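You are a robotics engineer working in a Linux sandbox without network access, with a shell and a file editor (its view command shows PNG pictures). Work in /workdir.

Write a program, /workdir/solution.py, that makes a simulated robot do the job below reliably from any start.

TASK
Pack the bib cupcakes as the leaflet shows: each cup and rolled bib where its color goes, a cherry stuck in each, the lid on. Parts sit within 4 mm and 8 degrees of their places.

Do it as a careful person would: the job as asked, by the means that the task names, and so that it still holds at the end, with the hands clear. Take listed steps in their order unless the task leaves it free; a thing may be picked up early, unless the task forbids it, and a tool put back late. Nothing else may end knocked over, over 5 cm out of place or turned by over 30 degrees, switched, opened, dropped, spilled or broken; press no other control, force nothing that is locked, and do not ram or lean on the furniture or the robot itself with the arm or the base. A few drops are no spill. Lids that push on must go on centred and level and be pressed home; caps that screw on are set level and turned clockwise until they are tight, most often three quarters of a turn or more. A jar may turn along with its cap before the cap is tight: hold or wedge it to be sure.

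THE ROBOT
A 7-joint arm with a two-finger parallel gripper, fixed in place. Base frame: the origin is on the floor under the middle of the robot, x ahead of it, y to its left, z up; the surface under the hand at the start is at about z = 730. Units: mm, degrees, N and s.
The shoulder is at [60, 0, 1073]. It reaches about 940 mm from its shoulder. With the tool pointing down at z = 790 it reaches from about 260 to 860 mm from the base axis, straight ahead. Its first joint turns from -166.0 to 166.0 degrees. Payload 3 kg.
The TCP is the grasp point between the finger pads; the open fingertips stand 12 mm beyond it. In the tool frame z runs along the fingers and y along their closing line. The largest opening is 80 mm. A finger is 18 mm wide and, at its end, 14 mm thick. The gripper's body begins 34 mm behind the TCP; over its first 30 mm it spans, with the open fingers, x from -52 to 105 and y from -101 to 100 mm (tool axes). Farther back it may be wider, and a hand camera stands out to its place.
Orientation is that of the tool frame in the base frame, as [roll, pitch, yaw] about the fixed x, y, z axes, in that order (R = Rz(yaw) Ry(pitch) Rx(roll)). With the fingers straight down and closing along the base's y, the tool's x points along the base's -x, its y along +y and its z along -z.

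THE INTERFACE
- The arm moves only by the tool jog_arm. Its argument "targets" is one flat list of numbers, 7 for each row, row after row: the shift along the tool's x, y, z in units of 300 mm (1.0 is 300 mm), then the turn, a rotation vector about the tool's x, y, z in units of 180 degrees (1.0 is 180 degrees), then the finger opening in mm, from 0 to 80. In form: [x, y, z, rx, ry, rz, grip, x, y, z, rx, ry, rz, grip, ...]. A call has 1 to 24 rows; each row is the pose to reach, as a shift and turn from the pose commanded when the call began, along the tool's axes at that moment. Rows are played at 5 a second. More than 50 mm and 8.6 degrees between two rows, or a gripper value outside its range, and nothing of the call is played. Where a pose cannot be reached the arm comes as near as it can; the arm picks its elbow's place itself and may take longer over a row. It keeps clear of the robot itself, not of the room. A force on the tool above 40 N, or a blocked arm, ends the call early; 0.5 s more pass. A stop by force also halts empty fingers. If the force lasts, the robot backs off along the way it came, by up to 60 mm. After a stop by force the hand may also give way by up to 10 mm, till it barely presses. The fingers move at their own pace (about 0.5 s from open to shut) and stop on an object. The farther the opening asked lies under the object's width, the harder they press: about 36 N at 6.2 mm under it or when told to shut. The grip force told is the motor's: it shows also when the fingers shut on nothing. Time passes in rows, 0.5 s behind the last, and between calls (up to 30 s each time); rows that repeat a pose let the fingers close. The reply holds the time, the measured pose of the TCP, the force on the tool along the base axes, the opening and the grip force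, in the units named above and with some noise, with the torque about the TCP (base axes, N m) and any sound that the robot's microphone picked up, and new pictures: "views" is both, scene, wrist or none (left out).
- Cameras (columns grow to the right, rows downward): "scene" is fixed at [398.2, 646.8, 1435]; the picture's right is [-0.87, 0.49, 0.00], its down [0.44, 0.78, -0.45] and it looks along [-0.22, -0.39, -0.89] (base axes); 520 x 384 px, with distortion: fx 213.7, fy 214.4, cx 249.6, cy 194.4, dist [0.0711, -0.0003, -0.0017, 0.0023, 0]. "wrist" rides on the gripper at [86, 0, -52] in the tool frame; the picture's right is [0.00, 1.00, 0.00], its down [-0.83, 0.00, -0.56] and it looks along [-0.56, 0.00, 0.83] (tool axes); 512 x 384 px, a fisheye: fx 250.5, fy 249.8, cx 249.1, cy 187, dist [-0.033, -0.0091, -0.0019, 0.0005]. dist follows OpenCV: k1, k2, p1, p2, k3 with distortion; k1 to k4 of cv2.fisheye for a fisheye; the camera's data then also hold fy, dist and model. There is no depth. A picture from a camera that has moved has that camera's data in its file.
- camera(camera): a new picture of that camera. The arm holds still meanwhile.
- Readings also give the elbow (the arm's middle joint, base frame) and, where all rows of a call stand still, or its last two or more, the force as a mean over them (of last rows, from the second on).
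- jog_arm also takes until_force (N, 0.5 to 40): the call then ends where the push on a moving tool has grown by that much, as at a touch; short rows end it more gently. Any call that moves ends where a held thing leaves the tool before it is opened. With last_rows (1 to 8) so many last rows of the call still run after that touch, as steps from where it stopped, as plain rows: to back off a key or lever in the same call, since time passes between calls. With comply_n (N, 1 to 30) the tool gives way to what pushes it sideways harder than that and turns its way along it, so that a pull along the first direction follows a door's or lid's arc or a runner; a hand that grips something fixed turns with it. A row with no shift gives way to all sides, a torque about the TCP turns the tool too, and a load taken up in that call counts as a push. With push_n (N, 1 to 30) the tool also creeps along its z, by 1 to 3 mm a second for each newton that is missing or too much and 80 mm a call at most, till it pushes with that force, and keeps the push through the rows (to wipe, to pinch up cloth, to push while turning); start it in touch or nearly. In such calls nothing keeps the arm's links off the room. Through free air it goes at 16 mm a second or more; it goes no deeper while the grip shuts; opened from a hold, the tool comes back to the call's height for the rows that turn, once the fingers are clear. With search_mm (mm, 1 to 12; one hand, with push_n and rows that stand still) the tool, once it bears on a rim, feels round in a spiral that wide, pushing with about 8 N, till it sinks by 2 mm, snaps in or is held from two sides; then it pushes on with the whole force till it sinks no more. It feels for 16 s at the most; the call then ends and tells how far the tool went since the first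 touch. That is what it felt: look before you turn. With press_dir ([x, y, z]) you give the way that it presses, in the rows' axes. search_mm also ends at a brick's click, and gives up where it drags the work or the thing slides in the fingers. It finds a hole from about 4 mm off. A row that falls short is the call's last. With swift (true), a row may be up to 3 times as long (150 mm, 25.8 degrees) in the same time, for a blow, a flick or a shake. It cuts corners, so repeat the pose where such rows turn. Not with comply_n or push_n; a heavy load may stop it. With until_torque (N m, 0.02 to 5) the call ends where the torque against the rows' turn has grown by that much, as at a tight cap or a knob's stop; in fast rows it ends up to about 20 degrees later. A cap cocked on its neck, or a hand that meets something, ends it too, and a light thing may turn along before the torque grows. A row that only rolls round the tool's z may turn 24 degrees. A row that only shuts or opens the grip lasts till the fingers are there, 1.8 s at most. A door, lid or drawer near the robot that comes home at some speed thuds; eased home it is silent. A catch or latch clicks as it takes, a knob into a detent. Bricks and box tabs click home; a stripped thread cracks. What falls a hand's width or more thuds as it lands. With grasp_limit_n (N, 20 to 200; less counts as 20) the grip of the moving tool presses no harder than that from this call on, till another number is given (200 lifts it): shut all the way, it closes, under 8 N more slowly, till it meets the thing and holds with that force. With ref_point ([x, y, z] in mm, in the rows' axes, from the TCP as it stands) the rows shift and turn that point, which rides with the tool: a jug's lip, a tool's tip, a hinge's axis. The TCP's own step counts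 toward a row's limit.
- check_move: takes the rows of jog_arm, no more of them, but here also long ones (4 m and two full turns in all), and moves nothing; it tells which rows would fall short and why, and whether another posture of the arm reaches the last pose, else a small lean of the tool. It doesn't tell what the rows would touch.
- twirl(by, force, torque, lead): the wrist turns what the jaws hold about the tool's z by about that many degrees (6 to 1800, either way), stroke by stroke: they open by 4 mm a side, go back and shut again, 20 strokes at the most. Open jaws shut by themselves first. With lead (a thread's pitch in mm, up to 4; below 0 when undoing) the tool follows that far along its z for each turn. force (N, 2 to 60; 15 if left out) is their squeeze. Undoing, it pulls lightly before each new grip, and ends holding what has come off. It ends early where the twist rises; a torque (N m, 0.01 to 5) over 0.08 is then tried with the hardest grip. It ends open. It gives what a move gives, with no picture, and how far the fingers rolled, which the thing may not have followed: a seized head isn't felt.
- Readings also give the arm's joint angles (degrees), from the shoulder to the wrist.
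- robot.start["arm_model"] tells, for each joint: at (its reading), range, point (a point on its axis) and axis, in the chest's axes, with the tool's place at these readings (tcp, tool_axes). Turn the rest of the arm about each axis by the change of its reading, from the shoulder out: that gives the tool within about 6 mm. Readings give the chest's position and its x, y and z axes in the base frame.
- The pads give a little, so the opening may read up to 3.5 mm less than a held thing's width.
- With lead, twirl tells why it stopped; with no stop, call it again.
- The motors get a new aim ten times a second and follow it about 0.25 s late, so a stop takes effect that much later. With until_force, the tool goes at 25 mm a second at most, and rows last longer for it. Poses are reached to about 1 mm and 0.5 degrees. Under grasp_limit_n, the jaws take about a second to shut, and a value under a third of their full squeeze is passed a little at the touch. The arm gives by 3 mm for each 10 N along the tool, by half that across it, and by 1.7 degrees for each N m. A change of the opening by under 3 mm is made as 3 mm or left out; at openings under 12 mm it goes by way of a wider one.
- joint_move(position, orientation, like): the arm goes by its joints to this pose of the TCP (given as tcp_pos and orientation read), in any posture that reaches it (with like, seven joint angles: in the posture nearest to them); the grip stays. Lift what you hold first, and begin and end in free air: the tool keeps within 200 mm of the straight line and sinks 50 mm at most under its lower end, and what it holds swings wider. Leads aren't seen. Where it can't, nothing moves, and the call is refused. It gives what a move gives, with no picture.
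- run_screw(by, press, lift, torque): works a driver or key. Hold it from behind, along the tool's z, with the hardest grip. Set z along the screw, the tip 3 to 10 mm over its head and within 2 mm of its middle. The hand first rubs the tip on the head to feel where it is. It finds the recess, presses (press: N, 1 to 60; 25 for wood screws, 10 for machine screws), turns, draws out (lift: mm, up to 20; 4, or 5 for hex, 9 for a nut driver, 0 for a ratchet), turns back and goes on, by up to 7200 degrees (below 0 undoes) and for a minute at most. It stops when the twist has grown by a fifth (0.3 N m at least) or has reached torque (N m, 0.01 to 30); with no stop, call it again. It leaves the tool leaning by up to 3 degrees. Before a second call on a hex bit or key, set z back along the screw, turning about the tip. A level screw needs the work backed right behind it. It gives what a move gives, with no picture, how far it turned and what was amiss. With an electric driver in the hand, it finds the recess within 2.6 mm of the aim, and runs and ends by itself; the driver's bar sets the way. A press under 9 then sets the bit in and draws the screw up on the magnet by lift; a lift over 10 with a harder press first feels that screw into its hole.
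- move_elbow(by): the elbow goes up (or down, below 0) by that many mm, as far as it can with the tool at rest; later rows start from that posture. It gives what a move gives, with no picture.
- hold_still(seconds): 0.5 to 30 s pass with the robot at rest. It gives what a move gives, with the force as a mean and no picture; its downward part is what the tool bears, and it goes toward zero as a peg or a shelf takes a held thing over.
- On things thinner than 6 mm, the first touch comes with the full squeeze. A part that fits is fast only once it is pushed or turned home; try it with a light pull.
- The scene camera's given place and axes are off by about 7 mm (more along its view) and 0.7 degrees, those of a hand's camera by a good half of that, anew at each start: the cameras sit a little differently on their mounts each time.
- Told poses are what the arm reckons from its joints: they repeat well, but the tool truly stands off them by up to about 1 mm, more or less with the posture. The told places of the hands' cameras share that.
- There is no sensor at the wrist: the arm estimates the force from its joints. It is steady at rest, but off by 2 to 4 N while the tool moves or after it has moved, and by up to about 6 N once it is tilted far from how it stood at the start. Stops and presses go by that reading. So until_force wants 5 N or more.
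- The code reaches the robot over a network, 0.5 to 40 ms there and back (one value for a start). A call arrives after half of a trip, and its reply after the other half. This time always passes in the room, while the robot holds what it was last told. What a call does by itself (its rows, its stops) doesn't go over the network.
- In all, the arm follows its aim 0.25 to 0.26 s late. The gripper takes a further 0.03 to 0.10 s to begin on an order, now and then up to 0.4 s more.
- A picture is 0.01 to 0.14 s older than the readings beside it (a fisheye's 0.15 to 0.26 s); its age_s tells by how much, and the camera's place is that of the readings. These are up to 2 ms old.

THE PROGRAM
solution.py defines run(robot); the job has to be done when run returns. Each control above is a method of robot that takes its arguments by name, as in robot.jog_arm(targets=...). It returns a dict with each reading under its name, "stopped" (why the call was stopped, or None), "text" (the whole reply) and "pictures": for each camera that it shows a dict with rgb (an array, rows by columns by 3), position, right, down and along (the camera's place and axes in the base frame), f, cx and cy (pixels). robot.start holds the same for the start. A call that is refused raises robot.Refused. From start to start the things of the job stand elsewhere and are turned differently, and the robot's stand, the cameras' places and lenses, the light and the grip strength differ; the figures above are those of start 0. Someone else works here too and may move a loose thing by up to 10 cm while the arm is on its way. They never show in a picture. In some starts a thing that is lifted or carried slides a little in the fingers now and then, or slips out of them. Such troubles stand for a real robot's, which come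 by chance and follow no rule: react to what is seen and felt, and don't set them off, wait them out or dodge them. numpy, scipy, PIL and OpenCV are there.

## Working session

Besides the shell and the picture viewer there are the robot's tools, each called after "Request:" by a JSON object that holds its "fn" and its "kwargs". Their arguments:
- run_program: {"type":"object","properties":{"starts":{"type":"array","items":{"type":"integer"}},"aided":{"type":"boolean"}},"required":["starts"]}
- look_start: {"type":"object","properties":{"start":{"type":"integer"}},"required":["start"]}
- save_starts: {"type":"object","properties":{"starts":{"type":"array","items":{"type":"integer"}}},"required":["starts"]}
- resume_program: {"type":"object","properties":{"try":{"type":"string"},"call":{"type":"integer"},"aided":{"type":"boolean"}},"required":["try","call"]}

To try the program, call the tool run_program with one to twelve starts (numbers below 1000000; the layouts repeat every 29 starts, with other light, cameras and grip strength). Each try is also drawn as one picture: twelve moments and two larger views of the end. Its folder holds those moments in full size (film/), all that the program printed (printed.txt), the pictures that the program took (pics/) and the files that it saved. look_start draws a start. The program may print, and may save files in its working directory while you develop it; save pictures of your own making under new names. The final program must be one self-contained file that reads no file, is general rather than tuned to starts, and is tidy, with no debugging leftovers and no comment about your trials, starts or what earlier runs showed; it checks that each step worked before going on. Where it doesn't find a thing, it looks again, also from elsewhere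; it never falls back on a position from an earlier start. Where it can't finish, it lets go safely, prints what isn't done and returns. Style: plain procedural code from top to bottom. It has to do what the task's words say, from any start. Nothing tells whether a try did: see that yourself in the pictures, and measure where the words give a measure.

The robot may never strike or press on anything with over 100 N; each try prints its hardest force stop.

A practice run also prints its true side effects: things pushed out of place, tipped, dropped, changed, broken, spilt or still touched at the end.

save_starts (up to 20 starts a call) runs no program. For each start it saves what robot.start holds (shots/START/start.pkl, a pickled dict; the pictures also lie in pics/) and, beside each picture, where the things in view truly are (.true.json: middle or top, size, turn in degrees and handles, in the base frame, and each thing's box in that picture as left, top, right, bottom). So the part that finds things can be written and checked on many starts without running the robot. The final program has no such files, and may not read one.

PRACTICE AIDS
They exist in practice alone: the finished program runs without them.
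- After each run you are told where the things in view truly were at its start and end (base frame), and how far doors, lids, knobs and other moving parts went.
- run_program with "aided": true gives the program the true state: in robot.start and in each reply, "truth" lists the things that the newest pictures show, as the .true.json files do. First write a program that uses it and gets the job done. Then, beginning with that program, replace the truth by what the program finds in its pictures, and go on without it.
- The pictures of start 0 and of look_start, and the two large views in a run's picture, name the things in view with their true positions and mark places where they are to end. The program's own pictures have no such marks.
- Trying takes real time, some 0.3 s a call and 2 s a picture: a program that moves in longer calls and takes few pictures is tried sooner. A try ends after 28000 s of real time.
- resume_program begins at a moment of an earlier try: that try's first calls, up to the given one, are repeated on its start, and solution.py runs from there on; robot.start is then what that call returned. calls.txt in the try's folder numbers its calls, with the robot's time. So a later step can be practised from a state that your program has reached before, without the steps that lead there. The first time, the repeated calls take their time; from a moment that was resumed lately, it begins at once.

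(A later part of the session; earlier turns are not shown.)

Request:
{"fn": "run_program", "kwargs": {"starts": [1001,1002,1003,1004,1005,1006], "aided": true}}

```text
start 1001: the program ran to its end; ended at 1204 s after 506 calls; force stops 0; side effects: none; picture: runs/039_start1001/film.png
truly, at the start (base frame, mm): cupcake box middle [403.0, 481.0, 748.0], turned 102.0 degrees; card insert middle [132.0, 603.0, 759.0], turned -39.0 degrees; clear lid middle [254.0, 752.0, 783.0], turned -39.0 degrees; baking cup middle [469.0, 157.0, 754.0], turned -45.0 degrees; rolled bib middle [643.0, 224.0, 763.0], turned -146.0 degrees; felt cherry pick middle [666.0, 282.0, 741.0], turned -6.0 degrees; baking cup middle [586.0, 39.0, 754.0], turned -45.0 degrees; rolled bib middle [513.0, 209.0, 763.0], turned 130.0 degrees; felt cherry pick middle [700.0, 308.0, 757.0], turned -45.0 degrees; baking cup middle [594.0, 164.0, 754.0], turned -45.0 degrees; rolled bib middle [543.0, 103.0, 763.0], turned 163.0 degrees; felt cherry pick middle [697.0, 159.0, 741.0], turned 23.0 degrees; baking cup middle [613.0, 311.0, 754.0], turned -62.0 degrees; rolled bib middle [653.0, 105.0, 763.0], turned 165.0 degrees; felt cherry pick middle [782.0, 226.0, 757.0], turned -45.0 degrees; lid tray middle [195.0, 679.0, 736.0], turned -39.0 degrees
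truly, at the end (base frame, mm): cupcake box middle [404.0, 479.0, 748.0], turned 103.0 degrees; card insert middle [404.0, 478.0, 758.0], turned -77.0 degrees; clear lid middle [404.0, 479.0, 800.0], turned -77.0 degrees; baking cup middle [374.0, 429.0, 753.0], turned -47.0 degrees; rolled bib middle [375.0, 429.0, 765.0], turned -139.0 degrees; felt cherry pick middle [434.0, 527.0, 791.0], turned -137.0 degrees; baking cup middle [357.0, 508.0, 753.0], turned -53.0 degrees; rolled bib middle [357.0, 507.0, 765.0], turned 138.0 degrees; felt cherry pick middle [356.0, 506.0, 791.0], turned -166.0 degrees; baking cup middle [452.0, 447.0, 753.0], turned -48.0 degrees; rolled bib middle [451.0, 447.0, 765.0], turned 149.0 degrees; felt cherry pick middle [374.0, 429.0, 791.0], turned -169.0 degrees; baking cup middle [435.0, 527.0, 753.0], turned -6.0 degrees; rolled bib middle [434.0, 528.0, 765.0], turned -101.0 degrees; felt cherry pick middle [451.0, 446.0, 791.0], turned -48.0 degrees; bib cupcake leaflet middle [649.0, 620.0, 863.0], turned -44.0 degrees
Trouble: the arm stopped: test drop.
Trouble: the arm stopped: test drop.
Trouble: the arm stopped: test drop.
Trouble: the arm stopped: test drop.
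Trouble: the arm stopped: test drop.
Trouble: the cherry is not where it was.
Trouble: the arm stopped: test drop.
The box is packed.

start 1002: the program ran to its end; ended at 1696 s after 676 calls; force stops 0; side effects: none; picture: runs/039_start1002/film.png
truly, at the start (base frame, mm): cupcake box middle [374.0, 527.0, 748.0], turned 163.0 degrees; card insert middle [107.0, 708.0, 759.0], turned -52.0 degrees; clear lid middle [259.0, 828.0, 783.0], turned -52.0 degrees; baking cup middle [503.0, 262.0, 754.0], turned -44.0 degrees; rolled bib middle [693.0, 326.0, 763.0], turned 129.0 degrees; felt cherry pick middle [687.0, 460.0, 757.0], turned -44.0 degrees; baking cup middle [623.0, 148.0, 754.0], turned -44.0 degrees; rolled bib middle [568.0, 330.0, 763.0], turned 26.0 degrees; felt cherry pick middle [755.0, 297.0, 741.0], turned 76.0 degrees; baking cup middle [628.0, 273.0, 754.0], turned -44.0 degrees; rolled bib middle [563.0, 205.0, 763.0], turned 96.0 degrees; felt cherry pick middle [780.0, 331.0, 741.0], turned -88.0 degrees; baking cup middle [663.0, 404.0, 754.0], turned 125.0 degrees; rolled bib middle [688.0, 216.0, 763.0], turned 166.0 degrees; bib tray middle [656.0, 303.0, 739.0], turned -44.0 degrees
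truly, at the end (base frame, mm): cupcake box middle [374.0, 527.0, 748.0], turned 163.0 degrees; card insert middle [374.0, 527.0, 758.0], turned -17.0 degrees; clear lid middle [259.0, 828.0, 783.0], turned -52.0 degrees; baking cup middle [347.0, 578.0, 753.0], turned 58.0 degrees; rolled bib middle [402.0, 476.0, 765.0], turned 127.0 degrees; baking cup middle [425.0, 554.0, 753.0], turned -106.0 degrees; rolled bib middle [323.0, 501.0, 765.0], turned -75.0 degrees; baking cup middle [324.0, 501.0, 753.0], turned -15.0 degrees; rolled bib middle [588.0, 291.0, 763.0], turned 72.0 degrees; baking cup middle [401.0, 477.0, 753.0], turned 137.0 degrees; rolled bib middle [346.0, 577.0, 765.0], turned 164.0 degrees; lid tray middle [185.0, 769.0, 736.0], turned -52.0 degrees
Trouble: the arm stopped: test drop.
Trouble: no way to set the green bib upright.
Trouble: the arm stopped: test drop.
Trouble: the arm stopped: test drop.
Trouble: the arm stopped: test drop.
Trouble: no way to set the yellow bib upright.
Trouble: the arm stopped: test drop.
Trouble: no way to take the green bib.
Trouble: the green bib is not where it was.
Trouble: no green bib was found.
Trouble: the green bib does not stay in its place.
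Trouble: the green bib is not where it was.
Trouble: the green bib is not where it was.
Trouble: the hand met something on its way to the green bib.
Trouble: the green bib is not where it was.
Trouble: no green bib was found.
Not done: the green bib at (-40.5, -40.5) in the box.
Not done: the cherry at (-40.5, -40.5) in the box.
Not done: the cherry at (40.5, -40.5) in the box.
Not done: the cherry at (-40.5, 40.5) in the box.
Not done: the cherry at (40.5, 40.5) in the box.
Not done: the lid at (0, 0) in the box.

start 1003: the program ran to its end; ended at 1459 s after 672 calls; force stops 0; side effects: none; picture: runs/039_start1003/film.png
truly, at the start (base frame, mm): cupcake box middle [417.0, 574.0, 748.0], turned 99.0 degrees; card insert middle [135.0, 633.0, 757.0], turned 145.0 degrees; clear lid middle [286.0, 805.0, 783.0], turned -45.0 degrees; baking cup middle [461.0, 309.0, 754.0], turned -45.0 degrees; rolled bib middle [653.0, 383.0, 763.0], turned -45.0 degrees; felt cherry pick middle [650.0, 502.0, 757.0], turned -45.0 degrees; baking cup middle [579.0, 192.0, 754.0], turned -45.0 degrees; rolled bib middle [528.0, 376.0, 763.0], turned 25.0 degrees; felt cherry pick middle [703.0, 429.0, 741.0], turned -61.0 degrees; baking cup middle [586.0, 317.0, 754.0], turned -45.0 degrees; rolled bib middle [517.0, 239.0, 763.0], turned 12.0 degrees; felt cherry pick middle [716.0, 310.0, 741.0], turned -95.0 degrees; baking cup middle [606.0, 461.0, 754.0], turned -132.0 degrees; rolled bib middle [645.0, 258.0, 763.0], turned 165.0 degrees; felt cherry pick middle [744.0, 350.0, 741.0], turned -99.0 degrees; lid tray middle [220.0, 738.0, 736.0], turned -45.0 degrees
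truly, at the end (base frame, mm): cupcake box middle [417.0, 574.0, 748.0], turned 99.0 degrees; card insert middle [417.0, 575.0, 758.0], turned 99.0 degrees; clear lid middle [286.0, 805.0, 783.0], turned -45.0 degrees; baking cup middle [451.0, 622.0, 753.0], turned -7.0 degrees; rolled bib middle [383.0, 529.0, 765.0], turned -52.0 degrees; felt cherry pick middle [462.0, 542.0, 791.0], turned -32.0 degrees; baking cup middle [464.0, 541.0, 753.0], turned -125.0 degrees; rolled bib middle [371.0, 609.0, 765.0], turned 32.0 degrees; felt cherry pick middle [382.0, 530.0, 791.0], turned -156.0 degrees; baking cup middle [370.0, 608.0, 753.0], turned -60.0 degrees; rolled bib middle [463.0, 542.0, 765.0], turned -19.0 degrees; felt cherry pick middle [451.0, 622.0, 791.0], turned -132.0 degrees; baking cup middle [384.0, 529.0, 753.0], turned 162.0 degrees; rolled bib middle [450.0, 622.0, 765.0], turned 164.0 degrees; felt cherry pick middle [424.0, 504.0, 760.0], turned -103.0 degrees; lid tray middle [220.0, 738.0, 736.0], turned -45.0 degrees
Trouble: the arm stopped: test drop.
Trouble: the arm stopped: test drop.
Trouble: the arm stopped: test drop.
Trouble: the arm stopped: test drop.
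Trouble: the arm stopped: test drop.
Trouble: the arm stopped: test drop.
Trouble: no way to take the cherry.
Trouble: no way to take the cherry.
Trouble: no way to take the cherry.
Trouble: the cherry cannot be freed.
Trouble: no way to take the cherry.
Trouble: no way to take the cherry.
Trouble: no way to take the cherry.
Trouble: the cherry is not where it was.
Trouble: no way to take the cherry.
Trouble: the cherry cannot be freed.
Trouble: the cherry cannot be freed.
Trouble: the cherry cannot be freed.
Trouble: the cherry cannot be freed.
Trouble: the cherry cannot be freed.
Trouble: no way to take the cherry.
Trouble: no way to take the cherry.
Trouble: no way to take the cherry.
Trouble: no way to take the cherry.
Trouble: no way to take the cherry.
Trouble: the cherry cannot be freed.
Trouble: no way to take the cherry.
Not done: the cherry at (40.5, 40.5) in the box.
Not done: the lid at (0, 0) in the box.

start 1004: the program ran to its end; ended at 1709 s after 840 calls; force stops 0; side effects: none; picture: runs/039_start1004/film.png
truly, at the start (base frame, mm): cupcake box middle [404.0, 549.0, 748.0], turned 71.0 degrees; card insert middle [78.0, 724.0, 757.0], turned -126.0 degrees; clear lid middle [292.0, 793.0, 783.0], turned -46.0 degrees; baking cup middle [472.0, 306.0, 754.0], turned -45.0 degrees; rolled bib middle [698.0, 384.0, 763.0], turned 3.0 degrees; felt cherry pick middle [661.0, 500.0, 757.0], turned -45.0 degrees; baking cup middle [589.0, 189.0, 754.0], turned -45.0 degrees; rolled bib middle [538.0, 373.0, 763.0], turned 25.0 degrees; felt cherry pick middle [702.0, 458.0, 757.0], turned -45.0 degrees; baking cup middle [597.0, 314.0, 754.0], turned -45.0 degrees; rolled bib middle [530.0, 247.0, 763.0], turned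 95.0 degrees; felt cherry pick middle [743.0, 418.0, 757.0], turned -45.0 degrees; baking cup middle [605.0, 439.0, 754.0], turned -45.0 degrees; rolled bib middle [687.0, 255.0, 763.0], turned 47.0 degrees; felt cherry pick middle [731.0, 296.0, 741.0], turned 159.0 degrees
truly, at the end (base frame, mm): cupcake box middle [404.0, 549.0, 748.0], turned 71.0 degrees; card insert middle [405.0, 549.0, 758.0], turned -109.0 degrees; clear lid middle [292.0, 793.0, 783.0], turned -46.0 degrees; baking cup middle [456.0, 574.0, 753.0], turned -32.0 degrees; rolled bib middle [354.0, 522.0, 765.0], turned -3.0 degrees; felt cherry pick middle [455.0, 574.0, 791.0], turned -45.0 degrees; baking cup middle [430.0, 497.0, 753.0], turned 55.0 degrees; rolled bib middle [377.0, 602.0, 765.0], turned 33.0 degrees; felt cherry pick middle [431.0, 496.0, 791.0], turned -48.0 degrees; baking cup middle [379.0, 601.0, 753.0], turned -65.0 degrees; rolled bib middle [431.0, 497.0, 765.0], turned 111.0 degrees; felt cherry pick middle [467.0, 448.0, 736.0], turned -62.0 degrees; baking cup middle [353.0, 524.0, 753.0], turned -36.0 degrees; rolled bib middle [456.0, 573.0, 765.0], turned 45.0 degrees; felt cherry pick middle [353.0, 522.0, 791.0], turned -153.0 degrees; bib tray middle [626.0, 343.0, 739.0], turned -45.0 degrees
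Trouble: the white cup is not where it was.
Trouble: the arm stopped: test drop.
Trouble: the arm stopped: test drop.
Trouble: the arm stopped: test drop.
Trouble: the arm stopped: test drop.
Trouble: no way to take the yellow bib.
Trouble: no way to take the yellow bib.
Trouble: the arm stopped: test drop.
Trouble: no cherry was found.
Trouble: the cherry is not in its place.
Trouble: the box was not found.
Trouble: the arm stopped: test drop.
Trouble: the cherry is not where it was.
Trouble: the cherry is not where it was.
Trouble: the cherry is not where it was.
Trouble: the cherry is not where it was.
Trouble: the cherry is not where it was.
Trouble: the cherry is not where it was.
Trouble: the cherry is not where it was.
Trouble: the cherry is not where it was.
Trouble: the cherry is not where it was.
Trouble: the cherry is not where it was.
Trouble: the cherry is not where it was.
Trouble: the cherry is not where it was.
Trouble: the box was not found.
Not done: the cherry at (40.5, 40.5) in the box.
Not done: the lid at (0, 0) in the box.

start 1005: the program ran to its end; ended at 1191 s after 519 calls; force stops 0; side effects: none; picture: runs/039_start1005/film.png
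truly, at the start (base frame, mm): cupcake box middle [712.0, 94.0, 748.0], turned -169.0 degrees; card insert middle [568.0, 389.0, 759.0], turned -91.0 degrees; clear lid middle [761.0, 384.0, 783.0], turned -91.0 degrees; baking cup middle [525.0, -95.0, 754.0], turned -129.0 degrees; rolled bib middle [730.0, -196.0, 763.0], turned -90.0 degrees; felt cherry pick middle [813.0, -110.0, 757.0], turned -90.0 degrees; baking cup middle [542.0, -278.0, 754.0], turned -90.0 degrees; rolled bib middle [719.0, -290.0, 763.0], turned -55.0 degrees; felt cherry pick middle [813.0, -168.0, 757.0], turned -90.0 degrees; baking cup middle [643.0, -156.0, 754.0], turned -73.0 degrees; rolled bib middle [516.0, -209.0, 763.0], turned -178.0 degrees; felt cherry pick middle [573.0, -215.0, 741.0], turned 49.0 degrees; baking cup middle [730.0, -113.0, 754.0], turned -90.0 degrees; rolled bib middle [636.0, -278.0, 763.0], turned 120.0 degrees; felt cherry pick middle [812.0, -284.0, 757.0], turned -90.0 degrees; lid tray middle [667.0, 386.0, 736.0], turned -91.0 degrees
truly, at the end (base frame, mm): cupcake box middle [712.0, 93.0, 748.0], turned -169.0 degrees; card insert middle [713.0, 93.0, 758.0], turned -169.0 degrees; clear lid middle [712.0, 93.0, 800.0], turned -79.0 degrees; baking cup middle [664.0, 124.0, 753.0], turned -115.0 degrees; rolled bib middle [761.0, 61.0, 765.0], turned -90.0 degrees; felt cherry pick middle [680.0, 44.0, 791.0], turned -70.0 degrees; baking cup middle [745.0, 141.0, 753.0], turned -108.0 degrees; rolled bib middle [680.0, 44.0, 765.0], turned -61.0 degrees; baking cup middle [680.0, 45.0, 753.0], turned -60.0 degrees; rolled bib middle [746.0, 140.0, 765.0], turned 111.0 degrees; felt cherry pick middle [761.0, 60.0, 791.0], turned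 -70.0 degrees; baking cup middle [760.0, 61.0, 753.0], turned 162.0 degrees; rolled bib middle [664.0, 125.0, 765.0], turned 118.0 degrees; felt cherry pick middle [664.0, 124.0, 791.0], turned -93.0 degrees; bib tray middle [677.0, -195.0, 739.0], turned -90.0 degrees; lid tray middle [667.0, 386.0, 736.0], turned -91.0 degrees
Trouble: the arm stopped: test drop.
Trouble: the arm stopped: test drop.
Trouble: the arm stopped: test drop.
Trouble: the arm stopped: test drop.
Trouble: the yellow bib is not where it was.
Trouble: the arm stopped: test drop.
Trouble: the arm stopped: test drop.
Trouble: the arm stopped: test drop.
The box is packed.

start 1006: the program ran to its end; ended at 1742 s after 838 calls; force stops 0; side effects: cake bib2 on the floor; picture: runs/039_start1006/film.png
truly, at the start (base frame, mm): cupcake box middle [407.0, 495.0, 748.0], turned -34.0 degrees; card insert middle [140.0, 605.0, 759.0], turned -51.0 degrees; clear lid middle [290.0, 726.0, 783.0], turned -51.0 degrees; baking cup middle [446.0, 255.0, 754.0], turned -50.0 degrees; rolled bib middle [716.0, 250.0, 763.0], turned 137.0 degrees; felt cherry pick middle [599.0, 421.0, 744.0], turned 26.0 degrees; baking cup middle [554.0, 129.0, 754.0], turned -50.0 degrees; rolled bib middle [496.0, 328.0, 763.0], turned -108.0 degrees; felt cherry pick middle [672.0, 362.0, 741.0], turned 30.0 degrees; baking cup middle [535.0, 265.0, 754.0], turned -140.0 degrees; rolled bib middle [500.0, 192.0, 763.0], turned 90.0 degrees; felt cherry pick middle [726.0, 345.0, 757.0], turned -50.0 degrees; baking cup middle [612.0, 331.0, 754.0], turned -77.0 degrees; rolled bib middle [639.0, 225.0, 763.0], turned -89.0 degrees; felt cherry pick middle [763.0, 301.0, 757.0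], turned -50.0 degrees; bib tray middle [603.0, 280.0, 739.0], turned -50.0 degrees
truly, at the end (base frame, mm): cupcake box middle [407.0, 496.0, 748.0], turned -34.0 degrees; card insert middle [407.0, 496.0, 758.0], turned -34.0 degrees; clear lid middle [290.0, 726.0, 783.0], turned -51.0 degrees; baking cup middle [396.0, 552.0, 753.0], turned 33.0 degrees; rolled bib middle [395.0, 551.0, 765.0], turned 143.0 degrees; baking cup middle [462.0, 507.0, 753.0], turned -84.0 degrees; rolled bib middle [462.0, 509.0, 765.0], turned 4.0 degrees; baking cup middle [351.0, 485.0, 753.0], turned -145.0 degrees; rolled bib middle [223.0, 147.0, 22.0], turned -145.0 degrees; baking cup middle [420.0, 439.0, 753.0], turned -81.0 degrees; rolled bib middle [419.0, 439.0, 765.0], turned 158.0 degrees; lid tray middle [217.0, 667.0, 736.0], turned -51.0 degrees
Trouble: the arm stopped: test drop.
Trouble: no green bib was found.
Trouble: the arm stopped: test drop.
Trouble: the blue bib is not where it was.
Trouble: the arm stopped: test drop.
Trouble: the arm stopped: test drop.
Trouble: no green bib was found.
Trouble: no green bib was found.
Trouble: the arm stopped: test drop.
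Trouble: no green bib was found.
Trouble: no green bib was found.
Trouble: no green bib was found.
Trouble: no green bib was found.
Trouble: no green bib was found.
Trouble: no green bib was found.
Trouble: no green bib was found.
Trouble: no green bib was found.
Not done: the green bib at (-40.5, -40.5) in the box.
Not done: the cherry at (-40.5, -40.5) in the box.
Not done: the cherry at (40.5, -40.5) in the box.
Not done: the cherry at (-40.5, 40.5) in the box.
Not done: the cherry at (40.5, 40.5) in the box.
Not done: the lid at (0, 0) in the box.
```

```bash
cd /workdir; ls; ls runs | tail -20; wc -l src/*.py; cat dev/mk.sh; cat dev/ed.py
```

```text
dev
pics
runs
shots
solution.py
src
start0
036_start243
037_start244
037_start245
037_start246
037_start247
037_start248
037_start249
037_start250
037_start251
037_start252
037_start253
037_start254
037_start255
038_start240
039_start1001
039_start1002
039_start1003
039_start1004
039_start1005
039_start1006
  152 src/a_head.py
  248 src/b_move.py
  371 src/c_see.py
  442 src/d_find.py
  661 src/e_job.py
 1874 total
#!/bin/bash
# mk.sh [clean | resume RUN CALL]: build solution.py from src (with the dev hook unless "clean")
cd /workdir; if [ "$1" = clean ]; then cat src/*.py > solution.py; else cat src/*.py dev/hook.py > solution.py; fi
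if [ "$1" = resume ]; then python - "$2" "$3" <<'P'
import sys,pickle,base64,zlib
L=pickle.load(open('/workdir/runs/%s/log.pkl'%sys.argv[1],'rb')); old=L[int(sys.argv[2])]['S']
start={k:L[0][k] for k in ('arm_model','chest position','orientation','joint angles','tcp_pos','gripper_width','grasp_force')}
s=open('solution.py').read().replace('RESUME = None','RESUME = %r'%base64.b64encode(zlib.compress(pickle.dumps((old,start)))).decode()); open('solution.py','w').write(s)
P
fi
python -m pyflakes solution.py 2>/dev/null | head; python -c "import ast;ast.parse(open('/workdir/solution.py').read())"; wc -l solution.py
def sub(f,a,b):
    f='/workdir/src/%s.py'%{'a':'a_head','b':'b_move','c':'c_see','d':'d_find','e':'e_job'}[f]
    s=open(f).read(); assert s.count(a)==1,(f,a,s.count(a)); open(f,'w').write(s.replace(a,b))
def cut(f,a,b,new):
    f='/workdir/src/%s.py'%{'a':'a_head','b':'b_move','c':'c_see','d':'d_find','e':'e_job'}[f]
    s=open(f).read(); i=s.index(a); j=s.index(b,i) if b else len(s); open(f,'w').write(s[:i]+new+s[j:])
```

```bash
cd /workdir; cat src/a_head.py src/b_move.py
```

```text
"""Pack the bib cupcakes: insert, four cups, four rolled bibs, four cherries, lid.

Units are mm, degrees and N. A tool pose is [x, y, z, heading, tilt, roll]. A thing is a dict with its
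kind, its colour, its place p and its axes R. The place is the middle of its foot (of the ball, for a cherry).
"""
import collections
import functools
import itertools
import time

import cv2
import numpy as np
from scipy.spatial.transform import Rotation

# The leaflet's plan, seen from the heart on the box: place in the box (x right, y back), cup, bib.
PLAN = [((-40.5, -40.5), "brown", "green"), ((40.5, -40.5), "white", "blue"),
        ((-40.5, 40.5), "white", "pink"), ((40.5, 40.5), "brown", "yellow")]
TASKS = [("insert", None, (0, 0))] + [("cup", cup, place) for place, cup, _ in PLAN] \
    + [("bib", bib, place) for place, _, bib in PLAN] + [("cherry", "red", place) for place, _, _ in PLAN] \
    + [("lid", None, (0, 0))]

TABLE = 730.0
TRAY_FLOOR = TABLE + 5
BOX_FLOOR = 4.0         # heights above the foot of the box
BOX_SHOULDER = 22.0
BOX_TOP = 36.0
PLATE = 20.0            # top of the insert's plate above its foot
BALL = 8.8              # radius of a cherry
STICK = 34.3            # from the middle of the ball to the tip of the stick
TIPS = 12.3             # from the TCP to the ends of the fingers
HOLDERS = [(x, 135.5) for x in (-87, -29, 29, 87)]      # the cherries' blocks on the tray
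ROUND = ("cup", "bib", "cherry")
MIDDLE = {"insert": 24, "lid": 48, "cup": 19, "bib": 28, "cherry": 0}       # above the thing's place

UP = np.array([0.0, 0.0, 1.0])
FLIP = np.diag([-1.0, 1.0, -1.0])

S = {}                  # what the program knows at the moment


class Trouble(Exception):
    """A step did not work out."""


# ---------------------------------------------------------------- geometry

def turn(vector):
    return Rotation.from_rotvec(vector, degrees=True).as_matrix()


def rz(angle):
    c, s = np.cos(np.radians(angle)), np.sin(np.radians(angle))
    return np.array([[c, -s, 0], [s, c, 0], [0, 0, 1]])


def way(angle):
    return rz(angle)[:, 0]


def bearing(v):
    return np.degrees(np.arctan2(v[1], v[0]))


def wrap(angle, period=360):
    return (angle + period / 2) % period - period / 2


def size(v):
    return np.linalg.norm(v, axis=-1)


def unit(v):
    return v / (size(v)[..., None] + 1e-12)


def between(a, b):
    return np.degrees(np.arccos(np.clip(unit(a) @ unit(b), -1, 1)))


def align(a, b):
    """The shortest turn that takes direction a to direction b."""
    axis = np.cross(a, b)
    return turn(between(a, b) * (unit(axis) if size(axis) > 1e-9 else way(bearing(a) + 90)))


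def grid(*values):
    return np.array(list(itertools.product(*values)), float)


def make(kind, p, R=np.eye(3), colour=None):
    return {"kind": kind, "colour": colour, "p": np.array(p, float), "R": np.array(R, float)}


def world(thing, points):
    return np.asarray(points, float) @ thing["R"].T + thing["p"]


def local(thing, points):
    return (np.asarray(points, float) - thing["p"]) @ thing["R"]


def middle_of(thing):
    return world(thing, UP * MIDDLE.get(thing["kind"], 0))


def lean(thing):
    return between(thing["R"][:, 2], UP)


def yaw(thing):
    return bearing(thing["R"][:, 0])


def name(thing):
    return " ".join(filter(None, [thing["colour"] if thing["kind"] in ("cup", "bib") else None, thing["kind"]]))


def axes(pose):
    """The tool's axes. The camera trails the heading; a positive tilt points the fingers along it."""
    return rz(pose[3]) @ turn([pose[5], -pose[4], 0]) @ FLIP


def pose_of(p, R, near=None):
    """The pose of a tool frame, with the heading wound to where the last joint has room."""
    near = bearing(p) + 45 if near is None else near
    q = Rotation.from_matrix(R @ FLIP).as_quat()
    heading = near + wrap(2 * np.degrees(np.arctan2(q[2], q[3])) - near)
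    swing = Rotation.from_matrix(rz(-heading) @ R @ FLIP).as_rotvec(degrees=True)
    return np.r_[p, heading, -swing[1], swing[0]]


def aimed(p, heading, tilt=0.0, roll=0.0):
    return pose_of(p, axes([0, 0, 0, heading, tilt, roll]))


def shifted(pose, by):
    return pose + np.r_[by, 0, 0, 0]


def tool_at(pose):
    return make("tool", pose[:3], axes(pose))


def inside(frame, thing):
    """A copy of a thing in the frame of another."""
    return dict(thing, p=local(frame, thing["p"]), R=frame["R"].T @ thing["R"])


def outside(frame, thing):
    """A copy in the base frame of a thing that is given in the frame of another."""
    return dict(thing, p=world(frame, thing["p"]), R=frame["R"] @ thing["R"])


# ---------------------------------------------------------------- the arm and the room it needs

# Least room to the joints' limits, least bend of the elbow and of the wrist: from easy postures to tight ones.
EASE = [(5, 34, 14), (4, 31, 4), (3, 28, -20)]


def arm(joints):
    """Place, axes and Jacobian of the tool at these joint angles."""
    model = S["arm"]
    R, shift, lines, points = np.eye(3), np.zeros(3), [], []
    for axis, cross, point, angle in zip(model["axis"], model["cross"], model["point"],
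                                         np.radians(joints - model["at"])):
        lines.append(R @ axis)
        points.append(R @ point + shift)
        r = np.eye(3) + np.sin(angle) * cross + (1 - np.cos(angle)) * cross @ cross
        shift, R = shift + R @ (point - r @ point), R @ r
    p, lines = R @ model["tcp"] + shift, np.array(lines)
    return p, R @ model["tool"], np.vstack([np.cross(lines, p - np.array(points)).T, 200 * lines.T])


def posture(joints):
    low, high = S["arm"]["range"].T
    return np.array([np.minimum(joints - low, high - joints).min(), joints[3], joints[5]])


def follow(joints, poses, ease):
    """The joint angles after following the poses; None if the arm gets tighter on the way than ease allows."""
    least = np.minimum(ease, posture(joints) - 3)
    for pose in poses:
        goal = axes(pose)
        for _ in range(6):
            p, R, J = arm(joints)
            miss = np.r_[pose[:3] - p, 200 * Rotation.from_matrix(goal @ R.T).as_rotvec()]
            if size(miss) < 1:
                break
            joints = joints + np.degrees(J.T @ np.linalg.solve(J @ J.T + 25 * np.eye(6), miss))
        if size(miss) >= 1 or (posture(joints) < least).any():
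            return None
    return joints if (posture(joints) >= ease).all() else None


@functools.lru_cache
def hand_points(opening):
    """Points on the hand in the tool frame, a margin round each, and which of them are on the fingers."""
    body = [grid([-20, 0, 20], range(-100, 101, 10), [-34]), grid([-30, 30], range(-100, 101, 25), [-64, -100]),
            grid([-52, -36], [-21, 0, 21], [-37, -75])]
    body += [grid([x], [-18, 0, 18], [z]) for x, z in ((100, -42), (110, -56), (115, -72), (86, -48), (72, -55), (45, -62))]
    fingers = []
    for z, inner, outer in (TIPS, 0, 14.2), (8, 0, 14.2), (3, 0, 14.2), (-6, 0, 15), (-20, 4, 26), (-30, 8, 34):
        y = opening / 2 + np.linspace(inner, outer, 4)
        fingers.append(grid([-9, -3, 3, 9], np.r_[y, -y], [z]))
    body, fingers = np.vstack(body), np.vstack(fingers)
    margin = np.r_[np.zeros(len(fingers)), np.full(len(body), 3), 60, 65, 80]
    return np.vstack([fingers, body, grid([0], [0], [-120, -170, -220])]), margin, margin == 0


def frame_of(half_x, half_y, thick, height):
    return [((s * (half_x - thick / 2), 0, height / 2), (thick / 2, half_y, height / 2)) for s in (-1, 1)] + \
           [((0, s * (half_y - thick / 2), height / 2), (half_x, thick / 2, height / 2)) for s in (-1, 1)]


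# The solids of each kind: middle and half sizes of a block, or middle, radius and half height of a cylinder.
SOLIDS = {
    "box": frame_of(84.5, 84.5, 6.1, BOX_SHOULDER) + frame_of(81, 81, 2.6, BOX_TOP),
    "insert": [((0, 0, 10), (77.2, 77.2, 10)), ((0, 0, 34), (12, 1, 14))],
    "lid": [((0, 0, 39), (84.5, 84.5, 39)), ((0, 0, 87), (8, 8, 9)), ((0, 0, 82), (33, 7, 4)),
            ((0, 0, 82), (7, 33, 4))],
    "cup": [((0, 0, 28.5), (27.5, 9.5)), ((0, 0, 9.5), (24.5, 9.5))],
    "bib": [((0, 0, 23), (24, 23)), ((0, 0, 48.5), (20, 3)), ((0, 0, 53), (13, 1.5)), ((0, 0, 54), (6, 1.7))],
    "cherry": [((0, 0, 0), (BALL, BALL)), ((0, 0, -STICK / 2), (2, STICK / 2))],
    "tray": [((x, y, 12.5), (11.5, 11.5, 7.5)) for x, y in HOLDERS] + frame_of(130, 185, 5, 13),
    "leaflet": [((0, 155, -40), (213, 160, 43))],
}


def distance(thing, points):
    """Distance of each point from a thing; below 0 inside it."""
    points, nearest = local(thing, points), np.inf
    for middle, half in SOLIDS[thing["kind"]]:
        d = points - middle
        if len(half) == 2:
            d = np.stack([size(d[..., :2]), d[..., 2]], -1)
        d = abs(d) - half
        nearest = np.minimum(nearest, size(np.maximum(d, 0)) + np.minimum(d.max(-1), 0))
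    return nearest


@functools.lru_cache
def corners(kind):
    """Points spread over the outside of a kind of thing, in its own frame."""
    points = []
    for middle, half in SOLIDS[kind]:
        if len(half) == 2:
            points += [middle + way(a) * half[0] + UP * z for a in range(0, 360, 30) for z in (-half[1], half[1])]
        else:
            points += list(middle + grid(*(np.linspace(-1, 1, 2 + int(h / 10)) for h in half[:2]), [-1, 1]) * half)
    return np.array(points)


def shell(thing):
    return world(thing, corners(thing["kind"]))


def clearance(poses, opening, skip=None, load=None):
    """The least room, up to 30 mm, that the hand has at these poses, with a load given in the tool frame."""
    points, margin, fingers = hand_points(opening)
    if load is not None:
        extra = shell(load)
        points, margin, fingers = np.vstack([points, extra]), np.pad(margin, (0, len(extra))), np.pad(fingers, (0, len(extra)))
    points = np.vstack([points @ axes(pose).T + pose[:3] for pose in poses])
    margin, fingers = np.tile(margin, len(poses)), np.tile(fingers, len(poses))
    room = min(30, (points[:, 2] - margin - TRAY_FLOOR)[~fingers].min())
    for thing in S["things"]:
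        low, high = shell(thing).min(0), shell(thing).max(0)
        near = (abs(points - (low + high) / 2) - (high - low) / 2).max(1) < room + margin + 1
        if thing is not skip and near.any():
            room = min(room, (distance(thing, points[near]) - margin[near]).min())
    return room


def steps(start, stops, length=45.0):
    """Rows of poses from the start through the stops."""
    rows = []
    for stop in stops:
        d = stop - start
        count = int(np.ceil(max(size(d[:3]) / length, (abs(d[3]) + size(d[4:])) / 8, 1e-3)))
        rows += [start + d * (i + 1) / count for i in range(count)]
        start = stop
    return rows


def route(start, joints, goal, opening, load, ease, then=()):
    """Stops of a free way to the goal, and the joint angles at the end of the poses that follow it; or None."""
    need = min(12, clearance([start], opening, load=load) - 1, clearance([goal], opening, load=load) - 1)
    for rise in 0, 40, 110:
        top = max(start[2], goal[2]) + rise
        up, over = (np.r_[pose[:2], top, pose[3:]] for pose in (start, goal))
        middle = (up + over) / 2 * [1, 1, 1, 1, 0, 0]
        reach = np.clip(min(size(up[:2]), size(over[:2])), 480, 620)
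        near = [np.r_[unit(pose[:2]) * reach, pose[2:4], 0, 0] for pose in (up, over)]
        for stops in [up, over, goal], [up, middle, over, goal], [up, *near, over, goal]:
            end = follow(joints, steps(start, stops + list(then)), ease)
            if end is not None and clearance(steps(start, stops, 20), opening, load=load) >= need:
                return stops, end
    return None


def from_easy(poses, ease):
    """The joint angles after following the poses from an easy posture; None if they are out of reach."""
    home = aimed(way(bearing(poses[0])) * 560 + UP * 950, poses[0][3])
    joints = np.array([bearing(home), 5, 0, 125, 0, 45, bearing(home) - home[3]], float)
    return follow(joints, steps(home, poses, 90), ease)


def within_reach(poses, ease):
    return from_easy(poses, ease) is not None


# ---------------------------------------------------------------- moving

def note(reply):
    """Take over the readings of a reply."""
    R = Rotation.from_euler("xyz", reply["orientation"], degrees=True).as_matrix()
    S["joints"] = np.array(reply["joint angles"], float)
    near = S["pose"][3] if "pose" in S else S["joints"][0] + S["joints"][2] - S["joints"][6]
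    S["pose"] = pose_of(np.array(reply["tcp_pos"], float), R, near)
    S["width"], S["squeeze"] = reply["gripper_width"], reply["grasp_force"]
    return reply


def play(stops, length=45.0, **options):
    """Move through the stops. Returns why the arm stopped early, or None."""
    rows = steps(S["pose"], stops, length)
    while rows:
        part, rows = rows[:23], rows[23:]
        p, R, targets = S["pose"][:3], axes(S["pose"]), []
        for pose in part + part[-1:]:
            twist = Rotation.from_matrix(R.T @ axes(pose)).as_rotvec() / np.pi
            targets += [*(R.T @ (pose[:3] - p) / 300), *twist, S["opening"]]
        reply = S["robot"].jog_arm(targets=[float(t) for t in targets], **options)
        S["pose"] = part[-1] if not reply["stopped"] else min(part, key=lambda r: size(r[:3] - reply["tcp_pos"]))
        if note(reply)["stopped"]:
            return reply["stopped"]
    return None


def set_grip(opening, **options):
    S["opening"] = float(opening)
    note(S["robot"].jog_arm(targets=[0, 0, 0, 0, 0, 0, S["opening"]] * 3, **options))


def move(stops):
    """Move through free air."""
    why = play(stops, 45 if S["load"] is None else 30)
    if why:
        raise Trouble("the arm stopped: %s" % why)


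def feel_to(goal, short=2.5):
    """Move slowly to a pose until something is in the way. Returns whether the hand came within a distance of it.

    The felt force wavers, so a stop counts only if a second go gets no farther.
    """
    left, last = size(goal[:3] - S["pose"][:3]), np.inf
    while left > short and last - left > 2.5:
        play([goal], max(2, left / 21), until_force=6)
        left, last = size(goal[:3] - S["pose"][:3]), left
    return left <= short


def square_up():
    """High over the table, bring the arm back into its plane, from which it drifts as the hand turns."""
    pose = S["pose"]
    if abs(S["joints"][2]) > 15 and S["load"] is None and pose[2] > TABLE + 190:
        joints = from_easy([pose], EASE[1])
        if joints is not None:
            orientation = Rotation.from_matrix(axes(pose)).as_euler("xyz", degrees=True)
            note(S["robot"].joint_move(position=pose[:3].tolist(), orientation=orientation.tolist(), like=joints.tolist()))


def over_work(p):
    """Whether a place is over or near the part of the table that the job takes up. Farther out there may be a wall."""
    return S["area"] is None or cv2.pointPolygonTest(S["area"], (float(p[0]), float(p[1])), True) > -110


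def travel(goals, then=()):
    """Go to the first of the goals to which there is a free way, and from which the given poses can follow."""
    span = S["opening"] if S["load"] is None else S["width"]
    for ease in EASE:
        for goal in goals:
            if over_work(goal) and clearance([goal], span, load=S["load"]) > 2 and within_reach([goal, *then], ease):
                found = route(S["pose"], S["joints"], goal, span, S["load"], ease, then)
                if found:
                    move(found[0])
                    return True
    return False


def begin(robot):
    model, chest = robot.start["arm_model"], np.array(robot.start["chest position"])
    S.clear()
    S.update(robot=robot, things=[], load=None, opening=80.0, lens=np.zeros(6), calibrated=False, front=False,
             lost={}, blocked=[], area=None, home=None, failures=collections.Counter())
    S["arm"] = {"at": np.array(model["at"]), "range": np.array(model["range"]), "axis": np.array(model["axis"]),
                "cross": [np.cross(np.eye(3), axis) for axis in model["axis"]],
                "point": model["point"] + chest, "tcp": model["tcp"] + chest, "tool": np.array(model["tool_axes"]).T}
    note(robot.start)
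```

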